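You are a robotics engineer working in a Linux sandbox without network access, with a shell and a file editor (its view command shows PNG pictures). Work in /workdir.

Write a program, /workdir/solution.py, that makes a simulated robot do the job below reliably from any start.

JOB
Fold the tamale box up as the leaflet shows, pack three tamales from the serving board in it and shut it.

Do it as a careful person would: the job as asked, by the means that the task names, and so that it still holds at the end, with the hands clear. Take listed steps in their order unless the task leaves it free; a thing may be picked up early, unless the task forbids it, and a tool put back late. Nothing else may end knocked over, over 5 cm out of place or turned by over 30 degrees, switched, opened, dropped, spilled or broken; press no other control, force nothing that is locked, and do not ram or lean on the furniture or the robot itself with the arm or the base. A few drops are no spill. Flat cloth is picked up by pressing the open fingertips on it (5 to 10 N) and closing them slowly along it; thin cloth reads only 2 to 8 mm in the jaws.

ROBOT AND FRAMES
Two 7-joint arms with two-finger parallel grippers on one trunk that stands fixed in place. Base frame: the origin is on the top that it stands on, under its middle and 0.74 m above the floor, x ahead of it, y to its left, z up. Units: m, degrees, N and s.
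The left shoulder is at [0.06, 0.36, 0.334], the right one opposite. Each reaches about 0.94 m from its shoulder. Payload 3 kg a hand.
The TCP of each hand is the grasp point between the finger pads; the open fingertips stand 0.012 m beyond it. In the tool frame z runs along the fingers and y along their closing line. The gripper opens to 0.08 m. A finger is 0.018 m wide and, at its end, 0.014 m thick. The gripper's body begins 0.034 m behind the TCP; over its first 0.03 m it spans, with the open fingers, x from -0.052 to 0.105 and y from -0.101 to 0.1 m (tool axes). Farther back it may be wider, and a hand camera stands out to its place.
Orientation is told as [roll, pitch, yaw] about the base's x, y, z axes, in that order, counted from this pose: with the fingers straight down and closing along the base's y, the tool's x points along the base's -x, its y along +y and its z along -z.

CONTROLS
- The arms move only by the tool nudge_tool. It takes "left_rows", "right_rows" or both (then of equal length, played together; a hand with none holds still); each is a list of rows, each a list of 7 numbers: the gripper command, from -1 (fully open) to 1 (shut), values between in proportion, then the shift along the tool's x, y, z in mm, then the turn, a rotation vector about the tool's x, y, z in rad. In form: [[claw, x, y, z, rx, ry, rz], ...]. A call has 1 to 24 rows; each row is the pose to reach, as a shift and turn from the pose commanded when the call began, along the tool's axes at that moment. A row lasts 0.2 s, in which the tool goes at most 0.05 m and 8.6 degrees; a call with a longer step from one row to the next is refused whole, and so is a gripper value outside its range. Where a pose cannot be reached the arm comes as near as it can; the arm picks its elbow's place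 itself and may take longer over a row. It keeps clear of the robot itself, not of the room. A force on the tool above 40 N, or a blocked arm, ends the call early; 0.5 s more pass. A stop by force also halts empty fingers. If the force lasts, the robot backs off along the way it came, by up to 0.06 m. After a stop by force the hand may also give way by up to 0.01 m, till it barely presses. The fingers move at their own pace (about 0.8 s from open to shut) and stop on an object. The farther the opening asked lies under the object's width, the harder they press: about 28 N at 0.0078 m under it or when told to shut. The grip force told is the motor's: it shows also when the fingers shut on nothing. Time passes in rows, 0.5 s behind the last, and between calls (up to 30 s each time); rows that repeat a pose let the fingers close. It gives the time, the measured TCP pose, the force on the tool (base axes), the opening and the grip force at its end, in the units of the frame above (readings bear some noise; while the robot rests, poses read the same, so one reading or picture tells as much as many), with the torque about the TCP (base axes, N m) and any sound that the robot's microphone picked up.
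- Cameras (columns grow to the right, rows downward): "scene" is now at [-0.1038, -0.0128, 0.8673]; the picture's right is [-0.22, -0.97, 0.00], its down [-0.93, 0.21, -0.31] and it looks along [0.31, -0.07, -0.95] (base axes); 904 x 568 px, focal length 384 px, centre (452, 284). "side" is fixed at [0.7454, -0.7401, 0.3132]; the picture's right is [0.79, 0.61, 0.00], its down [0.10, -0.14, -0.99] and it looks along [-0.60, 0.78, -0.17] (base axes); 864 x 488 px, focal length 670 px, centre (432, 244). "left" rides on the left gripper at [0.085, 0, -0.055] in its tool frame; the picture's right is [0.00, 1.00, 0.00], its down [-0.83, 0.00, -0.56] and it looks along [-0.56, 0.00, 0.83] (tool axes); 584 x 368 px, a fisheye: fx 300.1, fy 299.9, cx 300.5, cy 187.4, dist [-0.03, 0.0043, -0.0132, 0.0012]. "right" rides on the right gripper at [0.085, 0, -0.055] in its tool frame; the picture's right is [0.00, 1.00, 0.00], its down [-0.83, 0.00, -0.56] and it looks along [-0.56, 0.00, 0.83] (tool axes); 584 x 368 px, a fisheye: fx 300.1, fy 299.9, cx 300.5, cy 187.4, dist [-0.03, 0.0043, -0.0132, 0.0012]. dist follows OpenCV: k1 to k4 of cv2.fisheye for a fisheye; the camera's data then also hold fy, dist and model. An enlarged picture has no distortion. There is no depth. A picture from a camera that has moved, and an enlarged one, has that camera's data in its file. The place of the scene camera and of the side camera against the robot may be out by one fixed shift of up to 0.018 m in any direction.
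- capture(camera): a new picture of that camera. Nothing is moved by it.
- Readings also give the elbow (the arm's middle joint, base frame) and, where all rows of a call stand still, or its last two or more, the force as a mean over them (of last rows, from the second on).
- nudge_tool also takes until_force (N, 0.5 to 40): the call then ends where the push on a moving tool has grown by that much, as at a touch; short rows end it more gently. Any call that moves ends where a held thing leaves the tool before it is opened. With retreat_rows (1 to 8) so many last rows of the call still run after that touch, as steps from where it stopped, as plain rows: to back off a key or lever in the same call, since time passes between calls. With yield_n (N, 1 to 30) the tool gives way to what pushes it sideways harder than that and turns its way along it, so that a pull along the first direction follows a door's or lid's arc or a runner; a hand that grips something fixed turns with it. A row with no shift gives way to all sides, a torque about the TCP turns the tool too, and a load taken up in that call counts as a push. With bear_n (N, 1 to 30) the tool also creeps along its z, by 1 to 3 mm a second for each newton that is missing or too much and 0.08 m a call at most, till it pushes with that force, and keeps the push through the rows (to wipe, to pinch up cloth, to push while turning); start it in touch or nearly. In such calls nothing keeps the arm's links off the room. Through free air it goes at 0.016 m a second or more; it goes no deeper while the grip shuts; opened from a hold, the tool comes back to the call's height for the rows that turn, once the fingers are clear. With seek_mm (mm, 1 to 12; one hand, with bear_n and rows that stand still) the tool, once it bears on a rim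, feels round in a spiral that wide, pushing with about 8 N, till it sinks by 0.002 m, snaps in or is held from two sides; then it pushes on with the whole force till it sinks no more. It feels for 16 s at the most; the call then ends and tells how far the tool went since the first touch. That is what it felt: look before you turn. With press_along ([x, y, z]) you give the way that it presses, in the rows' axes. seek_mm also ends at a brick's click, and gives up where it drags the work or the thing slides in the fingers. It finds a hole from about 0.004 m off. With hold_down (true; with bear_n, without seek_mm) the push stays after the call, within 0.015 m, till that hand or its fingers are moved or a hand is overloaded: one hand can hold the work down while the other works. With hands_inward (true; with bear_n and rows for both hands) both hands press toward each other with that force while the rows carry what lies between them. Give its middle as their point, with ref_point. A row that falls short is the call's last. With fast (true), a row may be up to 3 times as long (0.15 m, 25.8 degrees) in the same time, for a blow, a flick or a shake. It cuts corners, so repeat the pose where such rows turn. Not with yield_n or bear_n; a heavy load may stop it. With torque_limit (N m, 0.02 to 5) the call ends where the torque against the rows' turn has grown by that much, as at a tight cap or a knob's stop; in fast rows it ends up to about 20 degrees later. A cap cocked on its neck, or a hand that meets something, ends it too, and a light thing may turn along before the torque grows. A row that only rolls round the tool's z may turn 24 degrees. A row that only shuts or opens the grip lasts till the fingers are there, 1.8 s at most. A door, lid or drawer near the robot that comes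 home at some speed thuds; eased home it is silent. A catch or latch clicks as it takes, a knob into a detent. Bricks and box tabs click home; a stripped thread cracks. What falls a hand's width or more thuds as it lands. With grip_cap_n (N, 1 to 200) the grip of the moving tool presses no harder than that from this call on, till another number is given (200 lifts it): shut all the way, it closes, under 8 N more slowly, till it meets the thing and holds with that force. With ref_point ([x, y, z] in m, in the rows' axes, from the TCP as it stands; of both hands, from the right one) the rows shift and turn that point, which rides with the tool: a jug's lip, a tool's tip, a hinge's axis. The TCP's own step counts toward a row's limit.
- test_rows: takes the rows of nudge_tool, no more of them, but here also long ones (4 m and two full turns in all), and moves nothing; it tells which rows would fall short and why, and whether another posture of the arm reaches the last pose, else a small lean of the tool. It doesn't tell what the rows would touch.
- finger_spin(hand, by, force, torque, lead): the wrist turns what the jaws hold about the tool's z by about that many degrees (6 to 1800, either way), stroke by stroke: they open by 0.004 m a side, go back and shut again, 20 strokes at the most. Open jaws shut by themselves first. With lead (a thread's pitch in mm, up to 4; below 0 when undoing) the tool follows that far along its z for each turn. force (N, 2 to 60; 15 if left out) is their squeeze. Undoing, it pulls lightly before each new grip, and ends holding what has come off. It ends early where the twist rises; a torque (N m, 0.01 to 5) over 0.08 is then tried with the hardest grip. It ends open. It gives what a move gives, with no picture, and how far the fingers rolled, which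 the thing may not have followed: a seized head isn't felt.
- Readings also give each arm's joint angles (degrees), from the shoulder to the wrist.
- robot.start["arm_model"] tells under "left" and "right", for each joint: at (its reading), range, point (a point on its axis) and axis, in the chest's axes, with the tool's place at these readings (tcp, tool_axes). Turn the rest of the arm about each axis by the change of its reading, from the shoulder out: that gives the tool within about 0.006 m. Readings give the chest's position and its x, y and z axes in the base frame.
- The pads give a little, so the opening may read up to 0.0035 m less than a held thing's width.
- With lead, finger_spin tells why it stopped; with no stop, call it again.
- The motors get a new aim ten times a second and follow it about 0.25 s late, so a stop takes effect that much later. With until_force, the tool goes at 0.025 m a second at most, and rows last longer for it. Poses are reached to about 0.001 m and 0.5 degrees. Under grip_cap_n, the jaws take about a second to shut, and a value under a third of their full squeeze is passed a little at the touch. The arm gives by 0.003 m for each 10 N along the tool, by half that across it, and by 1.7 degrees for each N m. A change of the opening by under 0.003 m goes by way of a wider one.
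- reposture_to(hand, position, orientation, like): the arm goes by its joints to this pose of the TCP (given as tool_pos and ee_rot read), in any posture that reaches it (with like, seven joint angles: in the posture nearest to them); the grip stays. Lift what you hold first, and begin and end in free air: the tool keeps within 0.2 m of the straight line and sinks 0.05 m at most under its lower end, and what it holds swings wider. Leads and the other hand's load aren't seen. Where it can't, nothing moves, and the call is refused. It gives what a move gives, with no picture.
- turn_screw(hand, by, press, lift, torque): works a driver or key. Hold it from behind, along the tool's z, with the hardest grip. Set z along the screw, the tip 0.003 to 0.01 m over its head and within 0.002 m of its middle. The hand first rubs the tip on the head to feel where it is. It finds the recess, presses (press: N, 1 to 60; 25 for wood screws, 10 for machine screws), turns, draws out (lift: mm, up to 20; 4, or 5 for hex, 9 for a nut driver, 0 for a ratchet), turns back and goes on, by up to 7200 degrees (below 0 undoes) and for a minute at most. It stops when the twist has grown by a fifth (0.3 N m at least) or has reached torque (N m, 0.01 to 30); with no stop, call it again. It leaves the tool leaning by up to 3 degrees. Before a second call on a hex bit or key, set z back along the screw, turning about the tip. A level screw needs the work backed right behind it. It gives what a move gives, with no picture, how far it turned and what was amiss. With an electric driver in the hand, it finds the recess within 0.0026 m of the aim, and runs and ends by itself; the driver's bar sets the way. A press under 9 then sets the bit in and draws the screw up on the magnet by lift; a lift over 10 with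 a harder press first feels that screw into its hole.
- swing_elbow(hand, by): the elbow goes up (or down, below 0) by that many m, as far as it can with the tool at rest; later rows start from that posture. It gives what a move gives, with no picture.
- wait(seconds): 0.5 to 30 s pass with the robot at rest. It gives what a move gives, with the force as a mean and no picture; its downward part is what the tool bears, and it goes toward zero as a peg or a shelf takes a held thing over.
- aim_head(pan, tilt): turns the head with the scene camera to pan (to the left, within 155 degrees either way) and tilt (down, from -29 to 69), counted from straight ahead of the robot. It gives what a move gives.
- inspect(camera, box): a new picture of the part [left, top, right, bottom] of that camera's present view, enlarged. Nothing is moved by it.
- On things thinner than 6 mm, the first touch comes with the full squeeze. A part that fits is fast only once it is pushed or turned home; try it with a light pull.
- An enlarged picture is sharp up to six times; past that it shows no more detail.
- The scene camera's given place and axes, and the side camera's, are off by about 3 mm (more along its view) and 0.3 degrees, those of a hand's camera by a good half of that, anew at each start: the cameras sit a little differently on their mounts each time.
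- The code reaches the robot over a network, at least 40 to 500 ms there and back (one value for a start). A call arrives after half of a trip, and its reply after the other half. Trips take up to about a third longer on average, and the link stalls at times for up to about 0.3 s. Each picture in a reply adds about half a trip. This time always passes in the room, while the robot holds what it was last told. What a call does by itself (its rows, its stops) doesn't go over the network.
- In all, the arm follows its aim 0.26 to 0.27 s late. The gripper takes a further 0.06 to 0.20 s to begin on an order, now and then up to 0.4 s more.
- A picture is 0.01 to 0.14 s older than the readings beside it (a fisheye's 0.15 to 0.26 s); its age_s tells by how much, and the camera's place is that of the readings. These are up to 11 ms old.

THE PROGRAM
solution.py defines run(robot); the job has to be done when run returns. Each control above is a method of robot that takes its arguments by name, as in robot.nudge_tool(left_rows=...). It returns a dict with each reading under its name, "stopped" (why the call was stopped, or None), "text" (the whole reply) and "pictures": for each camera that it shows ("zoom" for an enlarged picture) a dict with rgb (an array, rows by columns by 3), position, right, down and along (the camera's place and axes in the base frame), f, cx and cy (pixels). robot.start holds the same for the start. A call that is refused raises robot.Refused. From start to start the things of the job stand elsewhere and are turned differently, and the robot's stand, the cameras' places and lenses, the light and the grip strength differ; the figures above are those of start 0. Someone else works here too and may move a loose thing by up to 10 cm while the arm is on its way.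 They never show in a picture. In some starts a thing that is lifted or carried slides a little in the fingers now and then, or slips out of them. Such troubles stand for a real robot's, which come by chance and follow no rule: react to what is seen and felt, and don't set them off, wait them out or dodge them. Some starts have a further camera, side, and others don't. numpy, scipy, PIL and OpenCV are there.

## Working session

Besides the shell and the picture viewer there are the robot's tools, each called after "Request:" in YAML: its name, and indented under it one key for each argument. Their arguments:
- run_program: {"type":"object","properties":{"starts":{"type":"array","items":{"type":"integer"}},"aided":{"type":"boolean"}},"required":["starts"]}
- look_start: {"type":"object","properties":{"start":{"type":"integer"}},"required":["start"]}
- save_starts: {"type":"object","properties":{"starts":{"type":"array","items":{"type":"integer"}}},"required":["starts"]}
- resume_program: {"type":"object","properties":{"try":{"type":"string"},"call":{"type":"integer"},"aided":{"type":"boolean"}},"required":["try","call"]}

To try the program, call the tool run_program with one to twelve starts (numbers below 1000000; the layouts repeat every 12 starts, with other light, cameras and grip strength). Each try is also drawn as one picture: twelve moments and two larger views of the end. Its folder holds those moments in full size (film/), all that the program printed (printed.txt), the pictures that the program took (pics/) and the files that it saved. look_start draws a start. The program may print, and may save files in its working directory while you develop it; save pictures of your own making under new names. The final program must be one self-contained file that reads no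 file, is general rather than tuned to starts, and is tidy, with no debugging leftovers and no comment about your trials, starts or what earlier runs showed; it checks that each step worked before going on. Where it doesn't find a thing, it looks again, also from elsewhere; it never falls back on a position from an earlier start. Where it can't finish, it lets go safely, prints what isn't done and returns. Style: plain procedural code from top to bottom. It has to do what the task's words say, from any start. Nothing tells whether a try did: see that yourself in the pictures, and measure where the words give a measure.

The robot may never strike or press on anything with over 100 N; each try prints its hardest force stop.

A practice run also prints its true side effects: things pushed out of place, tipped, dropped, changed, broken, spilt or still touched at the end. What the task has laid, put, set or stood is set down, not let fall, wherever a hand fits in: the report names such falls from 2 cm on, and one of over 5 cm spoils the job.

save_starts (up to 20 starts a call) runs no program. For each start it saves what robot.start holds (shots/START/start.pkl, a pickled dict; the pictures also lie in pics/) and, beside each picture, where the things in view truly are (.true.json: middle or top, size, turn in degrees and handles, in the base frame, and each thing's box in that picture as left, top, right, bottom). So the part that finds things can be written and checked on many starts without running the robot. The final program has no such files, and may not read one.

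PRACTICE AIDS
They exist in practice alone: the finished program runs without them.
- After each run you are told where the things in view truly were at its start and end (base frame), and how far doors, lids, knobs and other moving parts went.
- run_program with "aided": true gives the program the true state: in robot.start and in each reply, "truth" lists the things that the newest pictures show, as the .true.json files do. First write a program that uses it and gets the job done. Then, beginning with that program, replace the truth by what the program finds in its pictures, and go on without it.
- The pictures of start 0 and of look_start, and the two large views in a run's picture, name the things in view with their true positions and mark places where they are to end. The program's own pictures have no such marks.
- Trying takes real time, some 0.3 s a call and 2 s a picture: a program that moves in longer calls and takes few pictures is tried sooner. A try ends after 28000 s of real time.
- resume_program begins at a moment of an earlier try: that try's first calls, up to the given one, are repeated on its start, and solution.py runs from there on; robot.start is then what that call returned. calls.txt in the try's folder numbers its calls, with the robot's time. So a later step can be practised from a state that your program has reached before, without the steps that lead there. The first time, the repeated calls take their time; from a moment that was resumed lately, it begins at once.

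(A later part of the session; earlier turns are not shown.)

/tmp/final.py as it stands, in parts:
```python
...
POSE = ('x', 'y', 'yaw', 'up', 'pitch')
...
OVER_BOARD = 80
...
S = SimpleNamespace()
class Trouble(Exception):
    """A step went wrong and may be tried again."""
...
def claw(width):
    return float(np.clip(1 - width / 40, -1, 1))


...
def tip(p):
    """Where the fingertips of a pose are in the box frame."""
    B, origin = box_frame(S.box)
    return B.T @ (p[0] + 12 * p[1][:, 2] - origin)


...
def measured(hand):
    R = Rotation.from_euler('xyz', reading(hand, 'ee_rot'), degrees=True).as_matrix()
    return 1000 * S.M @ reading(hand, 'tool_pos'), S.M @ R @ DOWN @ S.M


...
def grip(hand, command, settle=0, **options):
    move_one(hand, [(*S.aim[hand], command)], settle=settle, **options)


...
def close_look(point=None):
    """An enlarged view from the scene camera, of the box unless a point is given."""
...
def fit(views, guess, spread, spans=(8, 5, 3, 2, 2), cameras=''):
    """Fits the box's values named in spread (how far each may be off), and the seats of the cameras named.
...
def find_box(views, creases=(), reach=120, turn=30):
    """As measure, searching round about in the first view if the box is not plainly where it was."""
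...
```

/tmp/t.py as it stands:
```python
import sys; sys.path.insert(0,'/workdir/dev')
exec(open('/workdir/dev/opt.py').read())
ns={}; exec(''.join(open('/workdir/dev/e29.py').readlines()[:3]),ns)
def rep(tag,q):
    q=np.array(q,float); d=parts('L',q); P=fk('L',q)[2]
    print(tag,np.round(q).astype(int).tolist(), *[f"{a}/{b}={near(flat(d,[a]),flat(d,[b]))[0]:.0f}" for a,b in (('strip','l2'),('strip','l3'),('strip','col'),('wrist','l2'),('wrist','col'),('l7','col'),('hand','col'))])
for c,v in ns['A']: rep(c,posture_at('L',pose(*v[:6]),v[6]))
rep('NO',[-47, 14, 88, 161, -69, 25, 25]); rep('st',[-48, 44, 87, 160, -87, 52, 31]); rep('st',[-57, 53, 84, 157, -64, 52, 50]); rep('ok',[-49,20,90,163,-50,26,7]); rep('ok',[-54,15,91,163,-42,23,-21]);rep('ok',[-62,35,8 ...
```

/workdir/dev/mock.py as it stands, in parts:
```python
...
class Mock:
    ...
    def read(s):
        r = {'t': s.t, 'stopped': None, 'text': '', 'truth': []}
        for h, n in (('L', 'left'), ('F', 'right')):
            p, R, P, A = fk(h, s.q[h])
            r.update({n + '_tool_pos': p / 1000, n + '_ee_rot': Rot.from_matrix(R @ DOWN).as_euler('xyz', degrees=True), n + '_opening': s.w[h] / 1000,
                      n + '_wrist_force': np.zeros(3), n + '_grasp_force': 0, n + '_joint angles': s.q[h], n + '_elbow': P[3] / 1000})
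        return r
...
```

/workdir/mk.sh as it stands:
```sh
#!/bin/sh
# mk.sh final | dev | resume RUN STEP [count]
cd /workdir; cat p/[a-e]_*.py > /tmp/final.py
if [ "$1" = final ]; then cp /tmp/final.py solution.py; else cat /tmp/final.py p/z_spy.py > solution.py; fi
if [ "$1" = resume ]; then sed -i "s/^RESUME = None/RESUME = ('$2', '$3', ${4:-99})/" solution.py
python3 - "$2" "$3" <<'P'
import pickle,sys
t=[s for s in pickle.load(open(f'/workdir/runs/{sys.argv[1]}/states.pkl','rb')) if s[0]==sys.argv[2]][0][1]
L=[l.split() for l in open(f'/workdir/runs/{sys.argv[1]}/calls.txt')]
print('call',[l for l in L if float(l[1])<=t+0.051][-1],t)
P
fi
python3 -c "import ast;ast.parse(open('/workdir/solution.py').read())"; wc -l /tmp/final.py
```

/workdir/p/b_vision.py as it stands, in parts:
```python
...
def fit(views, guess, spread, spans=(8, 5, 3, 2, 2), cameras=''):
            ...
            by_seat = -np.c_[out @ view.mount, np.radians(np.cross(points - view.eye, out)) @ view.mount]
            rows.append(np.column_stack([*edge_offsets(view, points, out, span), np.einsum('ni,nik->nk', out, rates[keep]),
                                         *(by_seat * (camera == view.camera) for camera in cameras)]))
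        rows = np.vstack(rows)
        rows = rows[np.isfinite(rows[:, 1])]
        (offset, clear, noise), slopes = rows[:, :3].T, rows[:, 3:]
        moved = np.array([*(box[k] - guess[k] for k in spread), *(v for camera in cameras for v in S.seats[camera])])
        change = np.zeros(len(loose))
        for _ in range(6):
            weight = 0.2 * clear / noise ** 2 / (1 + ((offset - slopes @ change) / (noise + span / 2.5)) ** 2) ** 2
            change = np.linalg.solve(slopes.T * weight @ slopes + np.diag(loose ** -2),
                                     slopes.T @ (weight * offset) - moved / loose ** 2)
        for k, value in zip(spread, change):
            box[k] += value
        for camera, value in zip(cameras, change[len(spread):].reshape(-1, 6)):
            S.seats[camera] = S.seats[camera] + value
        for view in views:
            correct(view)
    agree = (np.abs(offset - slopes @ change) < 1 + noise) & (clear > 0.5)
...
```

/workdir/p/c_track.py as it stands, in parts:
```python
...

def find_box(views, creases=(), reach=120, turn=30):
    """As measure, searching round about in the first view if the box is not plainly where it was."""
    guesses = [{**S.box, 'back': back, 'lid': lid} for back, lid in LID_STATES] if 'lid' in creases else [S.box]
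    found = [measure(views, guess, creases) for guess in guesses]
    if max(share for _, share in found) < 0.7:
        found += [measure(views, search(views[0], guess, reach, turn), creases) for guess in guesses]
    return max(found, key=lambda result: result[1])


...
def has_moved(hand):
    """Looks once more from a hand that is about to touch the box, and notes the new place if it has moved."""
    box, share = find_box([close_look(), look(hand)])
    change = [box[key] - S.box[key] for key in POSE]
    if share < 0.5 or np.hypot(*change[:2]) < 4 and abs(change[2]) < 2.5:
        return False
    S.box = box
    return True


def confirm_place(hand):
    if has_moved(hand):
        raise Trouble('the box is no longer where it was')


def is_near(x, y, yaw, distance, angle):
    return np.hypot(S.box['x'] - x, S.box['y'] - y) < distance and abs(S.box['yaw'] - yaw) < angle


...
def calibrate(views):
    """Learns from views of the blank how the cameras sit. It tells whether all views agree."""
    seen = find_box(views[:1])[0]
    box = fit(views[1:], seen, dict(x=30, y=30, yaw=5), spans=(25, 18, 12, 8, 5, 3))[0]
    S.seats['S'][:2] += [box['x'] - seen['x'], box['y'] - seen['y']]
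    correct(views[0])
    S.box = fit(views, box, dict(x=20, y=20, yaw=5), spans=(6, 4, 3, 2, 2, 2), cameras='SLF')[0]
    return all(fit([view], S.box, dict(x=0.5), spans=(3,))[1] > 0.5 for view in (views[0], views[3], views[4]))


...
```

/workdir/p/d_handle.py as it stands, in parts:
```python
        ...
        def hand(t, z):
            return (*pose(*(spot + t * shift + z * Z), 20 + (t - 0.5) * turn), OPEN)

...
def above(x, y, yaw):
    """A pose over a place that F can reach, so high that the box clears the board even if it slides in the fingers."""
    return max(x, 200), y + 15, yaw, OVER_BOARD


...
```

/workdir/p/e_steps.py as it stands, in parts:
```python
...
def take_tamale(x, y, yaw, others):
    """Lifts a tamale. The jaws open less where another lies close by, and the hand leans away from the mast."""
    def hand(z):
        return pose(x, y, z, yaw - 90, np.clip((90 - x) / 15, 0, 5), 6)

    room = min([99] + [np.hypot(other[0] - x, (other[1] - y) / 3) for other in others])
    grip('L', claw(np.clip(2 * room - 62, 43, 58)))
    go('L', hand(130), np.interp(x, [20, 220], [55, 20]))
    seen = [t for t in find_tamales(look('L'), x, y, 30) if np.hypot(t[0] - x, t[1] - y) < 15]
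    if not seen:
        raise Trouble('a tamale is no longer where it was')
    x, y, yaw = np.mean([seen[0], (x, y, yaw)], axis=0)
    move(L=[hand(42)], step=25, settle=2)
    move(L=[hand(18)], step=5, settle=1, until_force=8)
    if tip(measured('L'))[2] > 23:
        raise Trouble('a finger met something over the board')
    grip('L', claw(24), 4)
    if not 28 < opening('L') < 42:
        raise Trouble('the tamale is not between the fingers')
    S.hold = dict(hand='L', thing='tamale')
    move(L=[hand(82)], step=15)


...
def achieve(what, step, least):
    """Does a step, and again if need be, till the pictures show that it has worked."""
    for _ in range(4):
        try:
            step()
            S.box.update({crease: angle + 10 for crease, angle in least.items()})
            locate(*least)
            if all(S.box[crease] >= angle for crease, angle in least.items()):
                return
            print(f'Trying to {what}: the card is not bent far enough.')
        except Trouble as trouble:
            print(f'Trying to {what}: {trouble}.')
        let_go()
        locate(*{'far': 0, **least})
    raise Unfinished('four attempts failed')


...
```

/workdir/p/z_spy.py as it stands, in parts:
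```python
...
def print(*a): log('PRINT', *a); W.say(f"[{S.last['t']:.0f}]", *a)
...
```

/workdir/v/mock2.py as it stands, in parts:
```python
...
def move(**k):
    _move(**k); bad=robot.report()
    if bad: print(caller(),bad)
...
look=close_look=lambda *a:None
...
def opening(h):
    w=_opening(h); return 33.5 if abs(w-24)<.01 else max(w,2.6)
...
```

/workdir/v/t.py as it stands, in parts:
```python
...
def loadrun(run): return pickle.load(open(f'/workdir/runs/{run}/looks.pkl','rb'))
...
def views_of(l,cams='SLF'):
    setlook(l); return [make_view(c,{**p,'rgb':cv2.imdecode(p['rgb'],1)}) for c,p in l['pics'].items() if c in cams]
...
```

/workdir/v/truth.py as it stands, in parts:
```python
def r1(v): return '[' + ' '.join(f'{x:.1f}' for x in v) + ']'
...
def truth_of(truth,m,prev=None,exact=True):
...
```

```bash
cd /workdir && export OMP_NUM_THREADS=1 && cat > /tmp/o4.py <<'P'
exec(open('/workdir/v/t.py').read())
for run in sys.argv[1:]:
    L=loadrun(run)
    for i in range(8,len(L)-1):
        a,b=L[i-1],L[i]
        if 'S' not in a['pics'] or 'S' in b['pics'] or b['t']-a['t']>1.9 or a['box']!=b['box']: continue
        if 'S' not in L[i+1]['pics'] and L[i+1]['t']-b['t']<1.9: continue
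        S.seats=b['seats']; vs=views_of(a)+views_of(b); S.box=g=b['box']
        box,sh=find_box(vs); ch=[box[k]-g[k] for k in POSE]
        if np.hypot(*ch[:2])<2.5 and abs(ch[2])<1.5 and sh>.5: continue
        T=truth_of(b['truth'],b['m'],exact=False)
        old=fit(vs,g,dict(x=.5),spans=(3,))[1]
        print(run[2:],i,b['tag'][:16],'ch',r1(ch[:3]),'true',r1([T[k]-g[k] for k in POSE[:3]]),f'old {old:.2f} new {sh:.2f}',flush=True)
P
R=$(ls runs | grep -E '^08[5-7]'); python3 /tmp/o4.py $(echo $R | cut -d' ' -f1-12) > /tmp/a1 & python3 /tmp/o4.py $(echo $R | cut -d' ' -f13-) > /tmp/a2; wait; cat /tmp/a1 /tmp/a2; grep -c "slipped out" runs/08*/log.txt | grep -v ':0'
```

```text
5_start37 9 survey ch [5.5 -12.8 -0.5] true [0.3 -0.2 -0.1] old 0.30 new 0.57
5_start38 9 survey ch [-15.2 -3.5 0.2] true [-0.7 0.9 0.0] old 0.49 new 0.66
5_start39 13 raise the far wa ch [2.8 0.5 0.6] true [1.2 0.7 0.1] old 0.72 new 0.68
5_start39 85 shut the box ch [2.9 -1.8 -1.5] true [3.2 -1.3 -1.6] old 0.49 new 0.65
5_start40 9 survey ch [6.2 1.5 0.1] true [0.4 -1.1 0.3] old 0.54 new 0.83
5_start40 73 pack three tamal ch [-2.8 -0.5 -0.7] true [-2.3 -0.9 -0.9] old 0.68 new 0.67
5_start41 9 survey ch [9.7 1.3 0.4] true [0.1 0.0 0.3] old 0.48 new 0.59
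5_start42 9 survey ch [-13.1 8.9 0.4] true [-0.4 1.0 0.3] old 0.42 new 0.53
5_start42 87 shut the box ch [0.9 -4.5 -1.0] true [0.4 -2.8 -1.3] old 0.35 new 0.82
5_start43 9 survey ch [13.9 -12.7 0.2] true [0.6 -0.2 0.2] old 0.40 new 0.50
5_start43 90 shut the box ch [2.2 -1.7 -1.1] true [2.0 -2.3 -1.5] old 0.66 new 0.79
5_start45 9 survey ch [17.4 1.2 0.1] true [0.7 -2.4 0.2] old 0.38 new 0.58
5_start45 76 pack three tamal ch [-2.7 -0.7 -0.7] true [-1.7 -2.0 -0.9] old 0.68 new 0.66
5_start45 83 pack three tamal ch [-2.5 -0.7 -0.8] true [-1.5 -2.0 -0.9] old 0.72 new 0.75
5_start47 87 shut the box ch [-8.8 5.0 -2.0] true [3.8 -29.7 89.1] old 0.02 new 0.27
5_start47 93 shut the box ch [3.9 -22.6 0.6] true [18.3 -32.8 -89.6] old 0.46 new 0.47
6_start48 27 fold the front e ch [0.1 0.0 0.1] true [-0.2 1.1 0.3] old 0.44 new 0.45
6_start48 85 shut the box ch [-1.1 -3.9 1.4] true [0.7 -3.1 1.2] old 0.28 new 0.62
6_start50 9 survey ch [2.8 4.6 0.4] true [1.3 -0.3 0.2] old 0.75 new 0.82
6_start50 88 shut the box ch [2.5 -2.6 -0.9] true [3.2 -1.9 -1.0] old 0.61 new 0.90
6_start53 9 survey ch [-6.3 6.4 -0.5] true [-0.1 -0.4 0.3] old 0.33 new 0.60
6_start53 88 shut the box ch [-26.4 22.6 -16.1] true [-12.4 29.6 73.9] old 0.03 new 0.39
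6_start53 92 shut the box ch [2.2 -0.9 -0.0] true [15.5 6.6 89.9] old 0.46 new 0.46
6_start53 95 shut the box ch [2.4 -0.9 -0.1] true [15.6 7.2 89.9] old 0.47 new 0.46
6_start53 98 shut the box ch [2.3 -0.8 0.0] true [15.7 6.8 90.0] old 0.47 new 0.45
6_start62 9 survey ch [-11.0 1.6 0.3] true [0.1 0.8 0.3] old 0.33 new 0.65
6_start62 88 shut the box ch [1.8 -3.3 -1.1] true [1.9 -1.6 -0.6] old 0.45 new 0.89
7_start53 9 survey ch [-6.2 6.4 -0.4] true [0.1 -0.4 0.3] old 0.32 new 0.60
7_start59 73 pack three tamal ch [-2.6 -0.1 -0.8] true [0.7 -1.6 -0.4] old 0.64 new 0.73
7_start65 9 survey ch [2.2 2.1 -0.0] true [1.1 -0.2 0.4] old 0.83 new 0.91
7_start71 18 crease the far w ch [-2.8 -0.5 -0.7] true [-0.3 -2.0 0.2] old 0.58 new 0.60
7_start71 21 raise the near w ch [-2.2 -0.2 -0.5] true [-0.8 -1.8 0.1] old 0.42 new 0.47
7_start71 24 fold the front e ch [-0.2 0.1 0.0] true [-0.8 -2.3 0.2] old 0.43 new 0.42
7_start71 85 pack three tamal ch [-4.9 -0.8 -1.6] true [-1.2 -2.1 -1.1] old 0.67 new 0.66
7_start71 91 pack three tamal ch [-5.3 -0.8 -1.8] true [-1.4 -3.0 -0.9] old 0.47 new 0.56
7_start71 95 pack three tamal ch [-5.2 -0.7 -1.7] true [-1.3 -3.0 -0.9] old 0.48 new 0.55
7_start71 99 pack three tamal ch [-5.1 -0.6 -1.7] true [-1.3 -3.0 -0.9] old 0.49 new 0.55
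7_start71 103 pack three tamal ch [-5.1 -0.8 -1.7] true [-1.3 -3.0 -0.9] old 0.47 new 0.54
7_start74 9 survey ch [-7.0 -20.0 0.4] true [-0.3 -1.2 0.3] old 0.47 new 0.55
runs/087_start47/log.txt:1
```

```bash
cd /workdir && sed -n '/== fold the back ears/,/== fold the near wing/p' runs/087_start71/log.txt | cut -c1-170 | head -50; sed -n '/== raise the front/,/== roll/p' runs/087_start53/log.txt | cut -c1-170
```

```text
== fold the back ears in t=367.4
pinch:916 t=369 F=124,-222,190 f=0,0,-0 w=50.1 |  box=190,-22,5
pinch:917 t=372 go F  |  box=190,-22,5
   measure #36 SF share=0.97 err [0.3 1.9 -0.0]  cpu=0.1
pinch:919 t=374 F=87,-45,25 f=1,-0,1 w=50.1 |  box=190,-22,5
pinch:921 t=377 F=87,-45,25 f=-0,-0,-0 w=24.3 |  box=190,-22,5
pinch:922 t=381 F=87,-45,25 f=-0,-0,-0 w=2.8 |  box=191,-22,5
hoist:954 t=384 F=86,-45,25 f=0,-0,-0 w=1.9 | back=-2 box=202,-10,5 up=48 tilt=4
   measure #39 SLF share=0.45 err [-1.6 -2.3 0.2 6.1 -0.7]  cpu=0.2
   measure #39 SLF share=0.45 err [-1.6 -2.3 0.2 6.2 -0.7]  cpu=0.2
   measure #39 SLF share=0.45 err [-1.6 -2.3 0.2 6.1 -0.7]  cpu=0.2
   measure #39 SLF share=0.45 err [-1.6 -2.3 0.2 6.1 -0.7]  cpu=0.2
   measure #39 SLF share=0.45 err [-1.6 -2.3 0.2 6.1 -0.7]  cpu=0.2
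follow_slip:669 t=388 F=87,-38,51 f=0,-0,-0 w=1.9 | back=-4 box=205,-4,5 up=70 tilt=6
PRINT Trying to fold the back ears in: the box has slid to the tips of the fingers.
let_go:1053 t=389 go L  |  box=205,-4,5 up=70 tilt=6
set_down:960 t=392 F=87,-38,51 f=-0,-0,-1 w=1.9 |  box=205,-4,5 up=70 tilt=6
set_down:961 t=394 F=86,-38,50 f=-0,-0,-1 w=1.9 |  box=204,-7,-3 up=70 tilt=5
set_down:962 t=397 F=86,-38,52 f=0,0,2 w=1.8 |  box=175,-20,-3
release:967 t=399 F=97,-38,50 f=0,0,-0 w=60.1 |  box=175,-20,-3
release:969 t=400 F=96,-46,87 f=0,-0,-1 w=60.1 |  box=175,-20,-3
withdraw:1015 t=402 F=96,-46,87 f=-0,-0,-0 w=72.2 |  box=175,-20,-3
withdraw:1016 t=404 F=97,-51,147 f=0,-0,-1 w=72.2 |  box=175,-20,-3
clear_hands:1030 t=406 go F  |  box=175,-20,-3
   measure #40 S share=0.99 err [1.2 2.3 0.1] F=90(89) Fbe=-0(0) Nbe=-13(-12) cpu=0.9
pinch:916 t=408 F=169,-205,189 f=0,0,0 w=50.2 |  box=175,-20,-3
pinch:917 t=411 go F  |  box=175,-20,-3
   measure #42 SF share=0.96 err [0.8 2.1 0.0]  cpu=0.2
pinch:919 t=413 F=86,-45,25 f=-1,-1,0 w=50.2 |  box=175,-20,-3
pinch:921 t=415 F=86,-45,25 f=0,-0,-0 w=24.2 |  box=175,-20,-3
pinch:922 t=419 F=86,-45,26 f=0,0,0 w=2.7 |  box=175,-20,-3
hoist:954 t=422 F=87,-46,26 f=0,-0,-1 w=2.7 | back=-3 box=201,-6,-3 up=78 tilt=1
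   measure #45 SLF share=0.68 err [-0.7 -0.3 0.2 1.7 -1.6]  cpu=0.2
   measure #45 SLF share=0.68 err [-0.7 -0.3 0.2 1.7 -1.6]  cpu=0.2
   measure #45 SLF share=0.67 err [-0.7 -0.3 0.2 1.7 -1.6]  cpu=0.2
   measure #45 SLF share=0.66 err [-0.7 -0.4 0.2 1.9 -1.5]  cpu=0.2
   measure #45 SLF share=0.67 err [-0.7 -0.3 0.2 1.7 -1.6]  cpu=0.2
set_down:960 t=426 F=87,-46,26 f=-0,-0,-1 w=2.7 |  box=201,-6,-3 up=78 tilt=1
set_down:961 t=429 F=89,-49,25 f=6,-12,0 w=3.6 |  box=208,-6,0 up=74 tilt=4
set_down:962 t=432 F=87,-45,26 f=2,-2,2 w=3.5 | back=2 box=195,-15,-1 tilt=1
release:967 t=434 F=96,-45,25 f=1,0,0 w=60.2 |  box=196,-16,-2
release:969 t=436 F=96,-46,86 f=-0,-0,-0 w=60.2 |  box=196,-16,-2
withdraw:1015 t=437 F=96,-46,86 f=-0,0,-0 w=72.4 |  box=196,-16,-2
withdraw:1016 t=439 F=97,-49,147 f=0,0,-0 w=72.4 |  box=196,-16,-2
clear_hands:1030 t=441 go F  |  box=196,-16,-2
   measure #46 S share=0.98 err [1.0 2.4 0.1]  cpu=0.1
pinch:916 t=443 F=145,-212,190 f=-0,-0,0 w=50.1 |  box=196,-16,-2
pinch:917 t=445 go F  |  box=196,-16,-2
   measure #48 SF share=0.96 err [0.6 2.2 0.1]  cpu=0.1
pinch:919 t=448 F=87,-46,26 f=-0,1,-0 w=50.1 |  box=196,-16,-2
== raise the front t=330.0
raise_front:1171 t=335 F=-15,-152,15 f=-0,0,-0 w=66.4 |  box=226,131,16
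raise_front:1172 t=339 F=-15,-127,38 f=-1,-3,0 w=2.8 | front=7 rim=73 inner=10 box=226,132,16
raise_front:1175 t=344 F=-15,-78,91 f=1,-4,3 w=3.7 | N=72 Ffe=87 Nfe=75 front=54 rim=61 inner=2 box=224,134,15
raise_front:1176 t=348 F=-16,-174,50 f=1,0,0 w=0.0 | Ffe=83 Nfe=63 front=24 rim=41 box=227,131,16 tilt=1
   measure #36 SLF share=0.54 err [-0.3 -0.6 -0.3 -0.8 0.5] front=25(24) cpu=0.9
PRINT Trying to raise the front: the card is not bent far enough.
withdraw:1015 t=352 F=-16,-174,50 f=-0,-0,0 w=12.1 |  box=226,131,16 tilt=1
withdraw:1016 t=354 F=-15,-174,110 f=-0,-1,-1 w=12.1 |  box=226,131,16 tilt=1
withdraw:1019 t=355 F=-16,-174,119 f=-0,1,0 w=12.1 |  box=226,131,16 tilt=1
let_go:1053 t=359 go F  | Nbe=-12 box=226,131,16 tilt=1
let_go:1057 t=361 L=87,47,22 f=2,2,11 w=3.0 | front=19 box=206,129,8
release:967 t=363 L=97,48,20 f=-0,0,0 w=60.7 | F=65 Ffe=66 box=202,129,8
release:969 t=366 L=96,-40,85 f=1,1,-1 w=60.7 |  box=202,129,8
withdraw:1015 t=367 L=96,-40,85 f=0,-0,0 w=72.7 |  box=202,129,8
withdraw:1016 t=369 L=97,-44,147 f=0,0,-0 w=72.7 |  box=202,129,8
clear_hands:1030 t=371 go L  |  box=202,129,8
   measure #37 S share=0.90 err [-0.4 0.3 -0.4] F=65(65) front=24(19) cpu=0.8
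pinch:916 t=374 L=141,42,270 f=-0,-0,-0 w=72.7 |  box=202,129,8
pinch:917 t=377 go L  |  box=202,129,8
   measure #39 SL share=0.74 err [-0.3 0.2 -0.3]  cpu=0.2
pinch:919 t=381 L=88,48,21 f=1,-0,-0 w=72.7 |  box=202,129,8
pinch:921 t=382 L=85,48,22 f=-0,0,-0 w=23.9 |  box=189,127,8
pinch:922 t=386 L=82,47,24 f=-2,-0,4 w=3.3 | F=94 N=75 Ffe=64 front=-5 box=198,127,8 tilt=1
hold_for_front:1128 t=389 L=87,49,24 f=-1,1,4 w=2.6 | F=90 N=77 front=4 box=227,132,16 tilt=1
bear:838 t=391 L=87,48,24 f=-2,2,18 w=2.6 |  box=227,132,16
bear:838 t=392 L=87,48,24 f=-0,0,13 w=2.6 |  box=227,132,16
hold_for_front:1131 t=393 F=4,-378,190 f=0,-0,-0 w=0.3 |  box=227,132,16
hold_for_front:1132 t=397 go F  |  box=227,132,16
raise_front:1171 t=400 F=-14,-150,15 f=-1,0,0 w=65.6 |  box=227,132,16
raise_front:1172 t=404 F=-15,-127,39 f=-0,-1,1 w=2.6 | front=8 rim=73 inner=8 box=226,132,16
raise_front:1175 t=409 F=-15,-78,89 f=1,-3,-4 w=2.6 | N=69 Ffe=89 Nfe=86 front=81 rim=14 inner=-7 back=2 box=226,133,15 up=3 tilt=2
raise_front:1176 t=414 F=-14,-174,50 f=1,0,0 w=0.2 | Ffe=86 Nfe=63 front=37 rim=40 box=228,132,16
   measure #42 SLF share=0.49 err [-0.5 -0.2 -0.2 -0.0 -0.0] front=36(37) cpu=0.9
== roll the front over t=413.6
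```

```bash
cd /workdir && export OMP_NUM_THREADS=1 && grep -h "^hoist" runs/087*/log.txt | cut -c1-120; python3 - <<'P'
s=open('p/d_handle.py').read()
s=s.replace("return max(x, 200), y + 15, yaw, OVER_BOARD","return max(x, 210), y, yaw, OVER_BOARD")
open('p/d_handle.py','w').write(s)
s=open('p/c_track.py').read()
old=s[s.index("    box, share = find_box([close_look(), look(hand)])"):s.index("def confirm_place")]
new='''    views = [close_look(), look(hand)]
    box, share = find_box(views)
    if share < max(0.5, fit(views, S.box, dict(x=0.5), spans=(3,))[1] + 0.2) or is_near(box['x'], box['y'], box['yaw'], 4, 2.5):
        return False
    S.box = box
    return True


'''
new=new.replace("    if share < max(0.5, fit(views, S.box, dict(x=0.5), spans=(3,))[1] + 0.2) or is_near","    if share < max(0.5, confirmed(views, S.box) + 0.2) or is_near")
s=s.replace(old,new)
s=s.replace('''def find_box(''','''def confirmed(views, box):
    """The share of a box's outline that the views confirm."""
    return fit(views, box, dict(x=0.5), spans=(3,))[1]


def find_box(''',1)
s=s.replace("all(fit([view], S.box, dict(x=0.5), spans=(3,))[1] > 0.5 for","all(confirmed([view], S.box) > 0.5 for")
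open('p/c_track.py','w').write(s)
s=open('p/e_steps.py').read()
s=s.replace("    grip('L', claw(np.clip(2 * room - 62, 43, 58)))\n","    wide = claw(np.clip(2 * room - 72, 42, 58))\n    grip('L', wide)\n")
old=s[s.index("    move(L=[hand(18)], step=5, settle=1, until_force=8)"):s.index("    S.hold = dict(hand='L', thing='tamale')")]
new='''    for low in (18, 9):
        move(L=[hand(low)], step=5, settle=1, until_force=8)
        if tip(measured('L'))[2] > low + 5:
            raise Trouble('a finger met something beside the tamale')
        grip('L', claw(24), 4)
        if 28 < opening('L') < 42:
            break
        grip('L', wide, 3)
    else:
        raise Trouble('the tamale is not between the fingers')
'''
s=s.replace(old,new)
s=s.replace('''"""Lifts a tamale. The jaws open less where another lies close by, and the hand leans away from the mast."""''','''"""Lifts a tamale from the board or from lower down. The jaws open less where another lies close by."""''')
s=s.replace("    for _ in range(4):\n        try:\n            step()","    for _ in range(6):\n        try:\n            step()").replace("four attempts failed","six attempts failed")
open('p/e_steps.py','w').write(s)
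P
./mk.sh dev; python3 v/mock2.py 2>&1 | cut -c1-200 | sed -n '/back ears/,$p' | grep -v wander
```

```text
hoist:954 t=362 F=87,-45,25 f=0,-0,-1 w=2.5 | back=-7 box=201,-6,5 up=76 tilt=2
hoist:954 t=561 F=87,-45,25 f=0,-0,-0 w=2.5 |  box=200,-12,-3 up=78 tilt=1
hoist:954 t=486 F=87,-45,25 f=0,-0,-1 w=2.6 | back=-7 box=202,-7,4 up=77 tilt=2
hoist:954 t=703 F=86,-45,25 f=0,0,-0 w=2.7 |  box=200,-9,-4 up=77 tilt=1
hoist:954 t=389 F=87,-46,27 f=0,-0,-0 w=2.6 | back=-8 box=202,-10,5 up=79 tilt=2
hoist:954 t=600 F=87,-46,26 f=0,0,-1 w=2.7 |  box=201,-12,-4 up=79 tilt=1
hoist:954 t=403 F=86,-45,26 f=1,-1,-0 w=2.6 | back=-7 box=201,-4,4 up=78 tilt=2
hoist:954 t=614 F=87,-45,26 f=0,-0,-0 w=2.9 |  box=201,-12,-4 up=78 tilt=1
hoist:954 t=384 F=86,-45,25 f=0,-0,-0 w=1.9 | back=-2 box=202,-10,5 up=48 tilt=4
hoist:954 t=422 F=87,-46,26 f=0,-0,-1 w=2.7 | back=-3 box=201,-6,-3 up=78 tilt=1
hoist:954 t=457 F=87,-45,25 f=0,-0,-0 w=2.8 | back=-4 box=201,0,-2 up=78 tilt=1
hoist:954 t=659 F=86,-45,25 f=-0,-0,-1 w=2.6 |  box=200,-10,-3 up=77 tilt=1
hoist:954 t=396 F=86,-46,26 f=0,0,-1 w=2.7 | back=-8 box=201,-5,5 up=77 tilt=2
hoist:954 t=596 F=86,-46,27 f=0,0,-0 w=2.8 |  box=200,-8,-4 up=79 tilt=1
1534 /tmp/final.py
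== fold the back ears in 413
fold_ear:1011 arms=24(hand/hand)
== fold the near wing 495
fold_near_wing:1250 go arms=20(l7/hand)
raise_panel:894 arms=18(hand/hand)
raise_panel:897 arms=17(hand/hand)
raise_panel:901 arms=20(hand/hand)
== fold the far wing 569
raise_panel:894 arms=12(hand/l7)
raise_panel:897 arms=10(hand/hand)
raise_panel:901 arms=14(hand/l7)
== fold the flap 644
pinch:924 Fself=46(strip/l2)
== raise the back wall 706
== pack three tamales 745
== shut the box 847
shut:1452 go Llim=3(j4)
shut:1453 Llim=3(j4)
shut:1454 Llim=4(j4)
shut:1465 Fself=50(strip/l2)
The box is folded, packed with three tamales and shut.
```

Request:
run_program:
  starts: [47,71,72,73,75,76,78,79,80,81,82,86]
  aided: true

```text
start 47: the program ran to its end; ended at 801 s after 401 calls; force stops 1, the hardest at 40 N; side effects: none; picture: runs/088_start47/film.png
truly, at the start (base frame, m): tamale box middle [0.165, 0.16, 0.002], turned 21.0 degrees; tamale middle [0.154, -0.195, 0.022], turned 0.0 degrees; tamale box inside top [0.164, 0.161, 0.003], turned 21.0 degrees; tamale middle [0.236, -0.195, 0.022], turned -5.0 degrees; tamale middle [0.072, -0.195, 0.022], turned 5.0 degrees; tamale box right front ear middle [0.306, 0.106, 0.002], turned to -0.0 degrees (shut 90.0, open 0.0); tamale box right side middle [0.271, 0.199, 0.002], turned to -0.0 degrees (shut 90.0, open 0.0)
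truly, at the end (base frame, m): tamale box middle [0.245, -0.044, 0.002], turned -1.0 degrees; tamale middle [0.303, -0.044, 0.013], turned -1.0 degrees; tamale box inside top [0.245, -0.043, 0.003], turned -1.0 degrees; tamale middle [0.19, -0.042, 0.013], turned -1.0 degrees; tamale middle [0.246, -0.042, 0.013], turned -1.0 degrees; tamale box wall top middle [0.244, -0.115, 0.055], turned to 83.0 degrees (shut 90.0, open 0.0); tamale box right front ear middle [0.301, -0.116, 0.028], turned to 89.6 degrees (shut 90.0, open 0.0); tamale box front wall middle [0.244, -0.119, 0.028], turned to 89.5 degrees (shut 90.0, open 0.0); tamale box inner wall middle [0.244, -0.112, 0.029], turned to 96.1 degrees (shut 90.0, open 0.0); tamale box lid flap middle [0.244, -0.107, 0.03], turned to 86.6 degrees (shut 90.0, open 0.0); tamale box right lid wing middle [0.326, -0.042, 0.033], turned to 93.5 degrees (shut 90.0, open 0.0); tamale box right side middle [0.332, -0.046, 0.028], turned to 89.4 degrees (shut 90.0, open 0.0); tamale box left front ear middle [0.186, -0.114, 0.028], turned to 89.6 degrees (shut 90.0, open 0.0); tamale box lid middle [0.245, -0.037, 0.053], turned to 93.2 degrees (shut 90.0, open 0.0); serving board middle [0.154, -0.195, 0.006], turned 90.0 degrees; tamale box right back ear middle [0.304, 0.025, 0.028], turned to 89.8 degrees (shut 90.0, open 0.0)
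truly, parts that move: tamale box right front ear turns from 90 (shut) to 0 (open) degrees: -0 at the start, -0 to 128.7 on the way, 89.6 at the end; tamale box right side turns from 90 (shut) to 0 (open) degrees: -0 at the start, -0 to 115 on the way, 89.4 at the end; tamale box right back ear turns from 90 (shut) to 0 (open) degrees: 0 at the start, -0.3 to 172 on the way, 89.8 at the end; tamale box right lid wing turns from 90 (shut) to 0 (open) degrees: 0 at the start, 0 to 172 on the way, 93.5 at the end; tamale box inner wall turns from 90 (shut) to 0 (open) degrees: -0 at the start, -7 to 108.4 on the way, 96.1 at the end; tamale box wall top turns from 90 (shut) to 0 (open) degrees: -0 at the start, -0 to 97.5 on the way, 83 at the end; tamale box front wall turns from 90 (shut) to 0 (open) degrees: -0 at the start, -4.5 to 90.5 on the way, 89.5 at the end; tamale box left front ear turns from 90 (shut) to 0 (open) degrees: -0 at the start, -35.4 to 124 on the way, 89.6 at the end
[801] The box is folded, packed with three tamales and shut.

start 71: the program ran to its end; ended at 887 s after 429 calls; force stops 2, the hardest at 40 N; side effects: none; picture: runs/088_start71/film.png
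truly, at the start (base frame, m): tamale box middle [0.165, 0.16, 0.002], turned 21.0 degrees; tamale middle [0.154, -0.195, 0.022], turned 0.0 degrees; tamale box inside top [0.164, 0.161, 0.003], turned 21.0 degrees; tamale middle [0.236, -0.195, 0.022], turned -5.0 degrees; tamale middle [0.072, -0.195, 0.022], turned 5.0 degrees; tamale box right front ear middle [0.306, 0.105, 0.002], turned to -0.0 degrees (shut 90.0, open 0.0); tamale box right side middle [0.271, 0.199, 0.002], turned to -0.0 degrees (shut 90.0, open 0.0); serving board middle [0.154, -0.195, 0.006], turned 90.0 degrees; tamale box right back ear middle [0.236, 0.293, 0.002], turned to 0.0 degrees (shut 90.0, open 0.0); tamale box inner wall middle [0.221, 0.01, 0.002], turned to -0.0 degrees (shut 90.0, open 0.0)
truly, at the end (base frame, m): tamale box middle [0.242, -0.049, 0.002], turned -2.0 degrees; tamale middle [0.3, -0.049, 0.013], turned -2.0 degrees; tamale box inside top [0.242, -0.047, 0.003], turned -2.0 degrees; tamale middle [0.187, -0.046, 0.013], turned -2.0 degrees; tamale middle [0.243, -0.046, 0.013], turned -2.0 degrees; tamale box wall top middle [0.24, -0.12, 0.055], turned to 85.6 degrees (shut 90.0, open 0.0); tamale box right front ear middle [0.297, -0.121, 0.028], turned to 89.6 degrees (shut 90.0, open 0.0); tamale box front wall middle [0.24, -0.123, 0.028], turned to 89.5 degrees (shut 90.0, open 0.0); tamale box inner wall middle [0.24, -0.116, 0.029], turned to 93.6 degrees (shut 90.0, open 0.0); tamale box lid flap middle [0.24, -0.111, 0.03], turned to 86.6 degrees (shut 90.0, open 0.0); tamale box right side middle [0.329, -0.051, 0.028], turned to 89.4 degrees (shut 90.0, open 0.0); tamale box right lid wing middle [0.323, -0.047, 0.033], turned to 94.2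 degrees (shut 90.0, open 0.0); tamale box lid middle [0.242, -0.042, 0.053], turned to 93.2 degrees (shut 90.0, open 0.0); tamale box left front ear middle [0.182, -0.118, 0.028], turned to 89.6 degrees (shut 90.0, open 0.0); serving board middle [0.157, -0.195, 0.006], turned 90.0 degrees; tamale box right back ear middle [0.302, 0.02, 0.028], turned to 89.6 degrees (shut 90.0, open 0.0)
truly, parts that move: tamale box right front ear turns from 90 (shut) to 0 (open) degrees: -0 at the start, -0 to 129.9 on the way, 89.6 at the end; tamale box right side turns from 90 (shut) to 0 (open) degrees: -0 at the start, -0 to 114.8 on the way, 89.4 at the end; tamale box right back ear turns from 90 (shut) to 0 (open) degrees: 0 at the start, 0 to 172 on the way, 89.6 at the end; tamale box inner wall turns from 90 (shut) to 0 (open) degrees: -0 at the start, -7.3 to 105.6 on the way, 93.6 at the end; tamale box right lid wing turns from 90 (shut) to 0 (open) degrees: 0 at the start, 0 to 172 on the way, 94.2 at the end; tamale box wall top turns from 90 (shut) to 0 (open) degrees: -0 at the start, -0 to 97.2 on the way, 85.6 at the end; tamale box front wall turns from 90 (shut) to 0 (open) degrees: -0 at the start, -4.8 to 90.6 on the way, 89.5 at the end; tamale box left front ear turns from 90 (shut) to 0 (open) degrees: -0 at the start, -34.6 to 124 on the way, 89.6 at the end
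[762] Trying to pack three tamales: a finger met something beside the tamale.
[856] (moved) shut the box
[887] The box is folded, packed with three tamales and shut.

start 72: the program ran to its end; ended at 953 s after 431 calls; force stops 4, the hardest at 48 N; side effects: none; picture: runs/088_start72/film.png
truly, at the start (base frame, m): tamale box middle [0.153, 0.098, 0.002], turned -8.0 degrees; tamale middle [0.072, -0.195, 0.022], turned 5.0 degrees; tamale box inside top [0.153, 0.1, 0.003], turned -8.0 degrees; tamale middle [0.154, -0.195, 0.022], turned 0.0 degrees; tamale middle [0.236, -0.195, 0.022], turned -5.0 degrees; tamale box right side middle [0.265, 0.083, 0.002], turned to -0.0 degrees (shut 90.0, open 0.0); tamale box right front ear middle [0.251, -0.016, 0.002], turned to -0.0 degrees (shut 90.0, open 0.0); tamale box right back ear middle [0.278, 0.182, 0.002], turned to 0.0 degrees (shut 90.0, open 0.0)
truly, at the end (base frame, m): tamale box middle [0.243, -0.046, 0.002], turned 0.0 degrees; tamale middle [0.3, -0.044, 0.013], turned -1.0 degrees; tamale box inside top [0.243, -0.044, 0.003], turned 0.0 degrees; tamale middle [0.187, -0.045, 0.013], turned 0.0 degrees; tamale middle [0.243, -0.042, 0.013], turned -1.0 degrees; tamale box wall top middle [0.243, -0.117, 0.055], turned to 88.7 degrees (shut 90.0, open 0.0); tamale box right front ear middle [0.3, -0.117, 0.028], turned to 89.6 degrees (shut 90.0, open 0.0); tamale box front wall middle [0.242, -0.12, 0.028], turned to 89.5 degrees (shut 90.0, open 0.0); tamale box inner wall middle [0.243, -0.113, 0.029], turned to 90.5 degrees (shut 90.0, open 0.0); tamale box lid flap middle [0.243, -0.108, 0.03], turned to 86.7 degrees (shut 90.0, open 0.0); tamale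 box right lid wing middle [0.323, -0.042, 0.033], turned to 95.7 degrees (shut 90.0, open 0.0); tamale box right side middle [0.33, -0.046, 0.028], turned to 89.4 degrees (shut 90.0, open 0.0); tamale box left front ear middle [0.185, -0.116, 0.028], turned to 89.6 degrees (shut 90.0, open 0.0); tamale box lid middle [0.243, -0.039, 0.053], turned to 93.1 degrees (shut 90.0, open 0.0); serving board middle [0.154, -0.195, 0.006], turned 90.0 degrees; tamale box right back ear middle [0.301, 0.025, 0.028], turned to 89.7 degrees (shut 90.0, open 0.0)
truly, parts that move: tamale box right side turns from 90 (shut) to 0 (open) degrees: -0 at the start, -0 to 114.5 on the way, 89.4 at the end; tamale box right front ear turns from 90 (shut) to 0 (open) degrees: -0 at the start, -0 to 130 on the way, 89.6 at the end; tamale box right back ear turns from 90 (shut) to 0 (open) degrees: 0 at the start, -0.2 to 172 on the way, 89.7 at the end; tamale box right lid wing turns from 90 (shut) to 0 (open) degrees: 0 at the start, 0 to 172 on the way, 95.7 at the end; tamale box lid flap turns from 90 (shut) to 0 (open) degrees: 0 at the start, -0.3 to 111.4 on the way, 86.7 at the end; tamale box inner wall turns from 90 (shut) to 0 (open) degrees: -0 at the start, -7.3 to 101 on the way, 90.5 at the end; tamale box wall top turns from 90 (shut) to 0 (open) degrees: -0 at the start, -0 to 98 on the way, 88.7 at the end; tamale box front wall turns from 90 (shut) to 0 (open) degrees: -0 at the start, -4.9 to 90.6 on the way, 89.5 at the end
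[612] Trying to fold the far wing: the card is not bent far enough.
[953] The box is folded, packed with three tamales and shut.

start 73: the program ran to its end; ended at 751 s after 369 calls; force stops 3, the hardest at 40 N; side effects: none; picture: runs/088_start73/film.png
truly, at the start (base frame, m): tamale box middle [0.12, -0.138, 0.002], turned -177.0 degrees; tamale middle [0.228, 0.195, 0.022], turned -175.0 degrees; tamale box inside top [0.12, -0.14, 0.003], turned -177.0 degrees; tamale middle [0.064, 0.195, 0.022], turned 175.0 degrees; tamale middle [0.146, 0.195, 0.022], turned -180.0 degrees; box leaflet middle [0.461, -0.203, 0.133], turned -90.0 degrees
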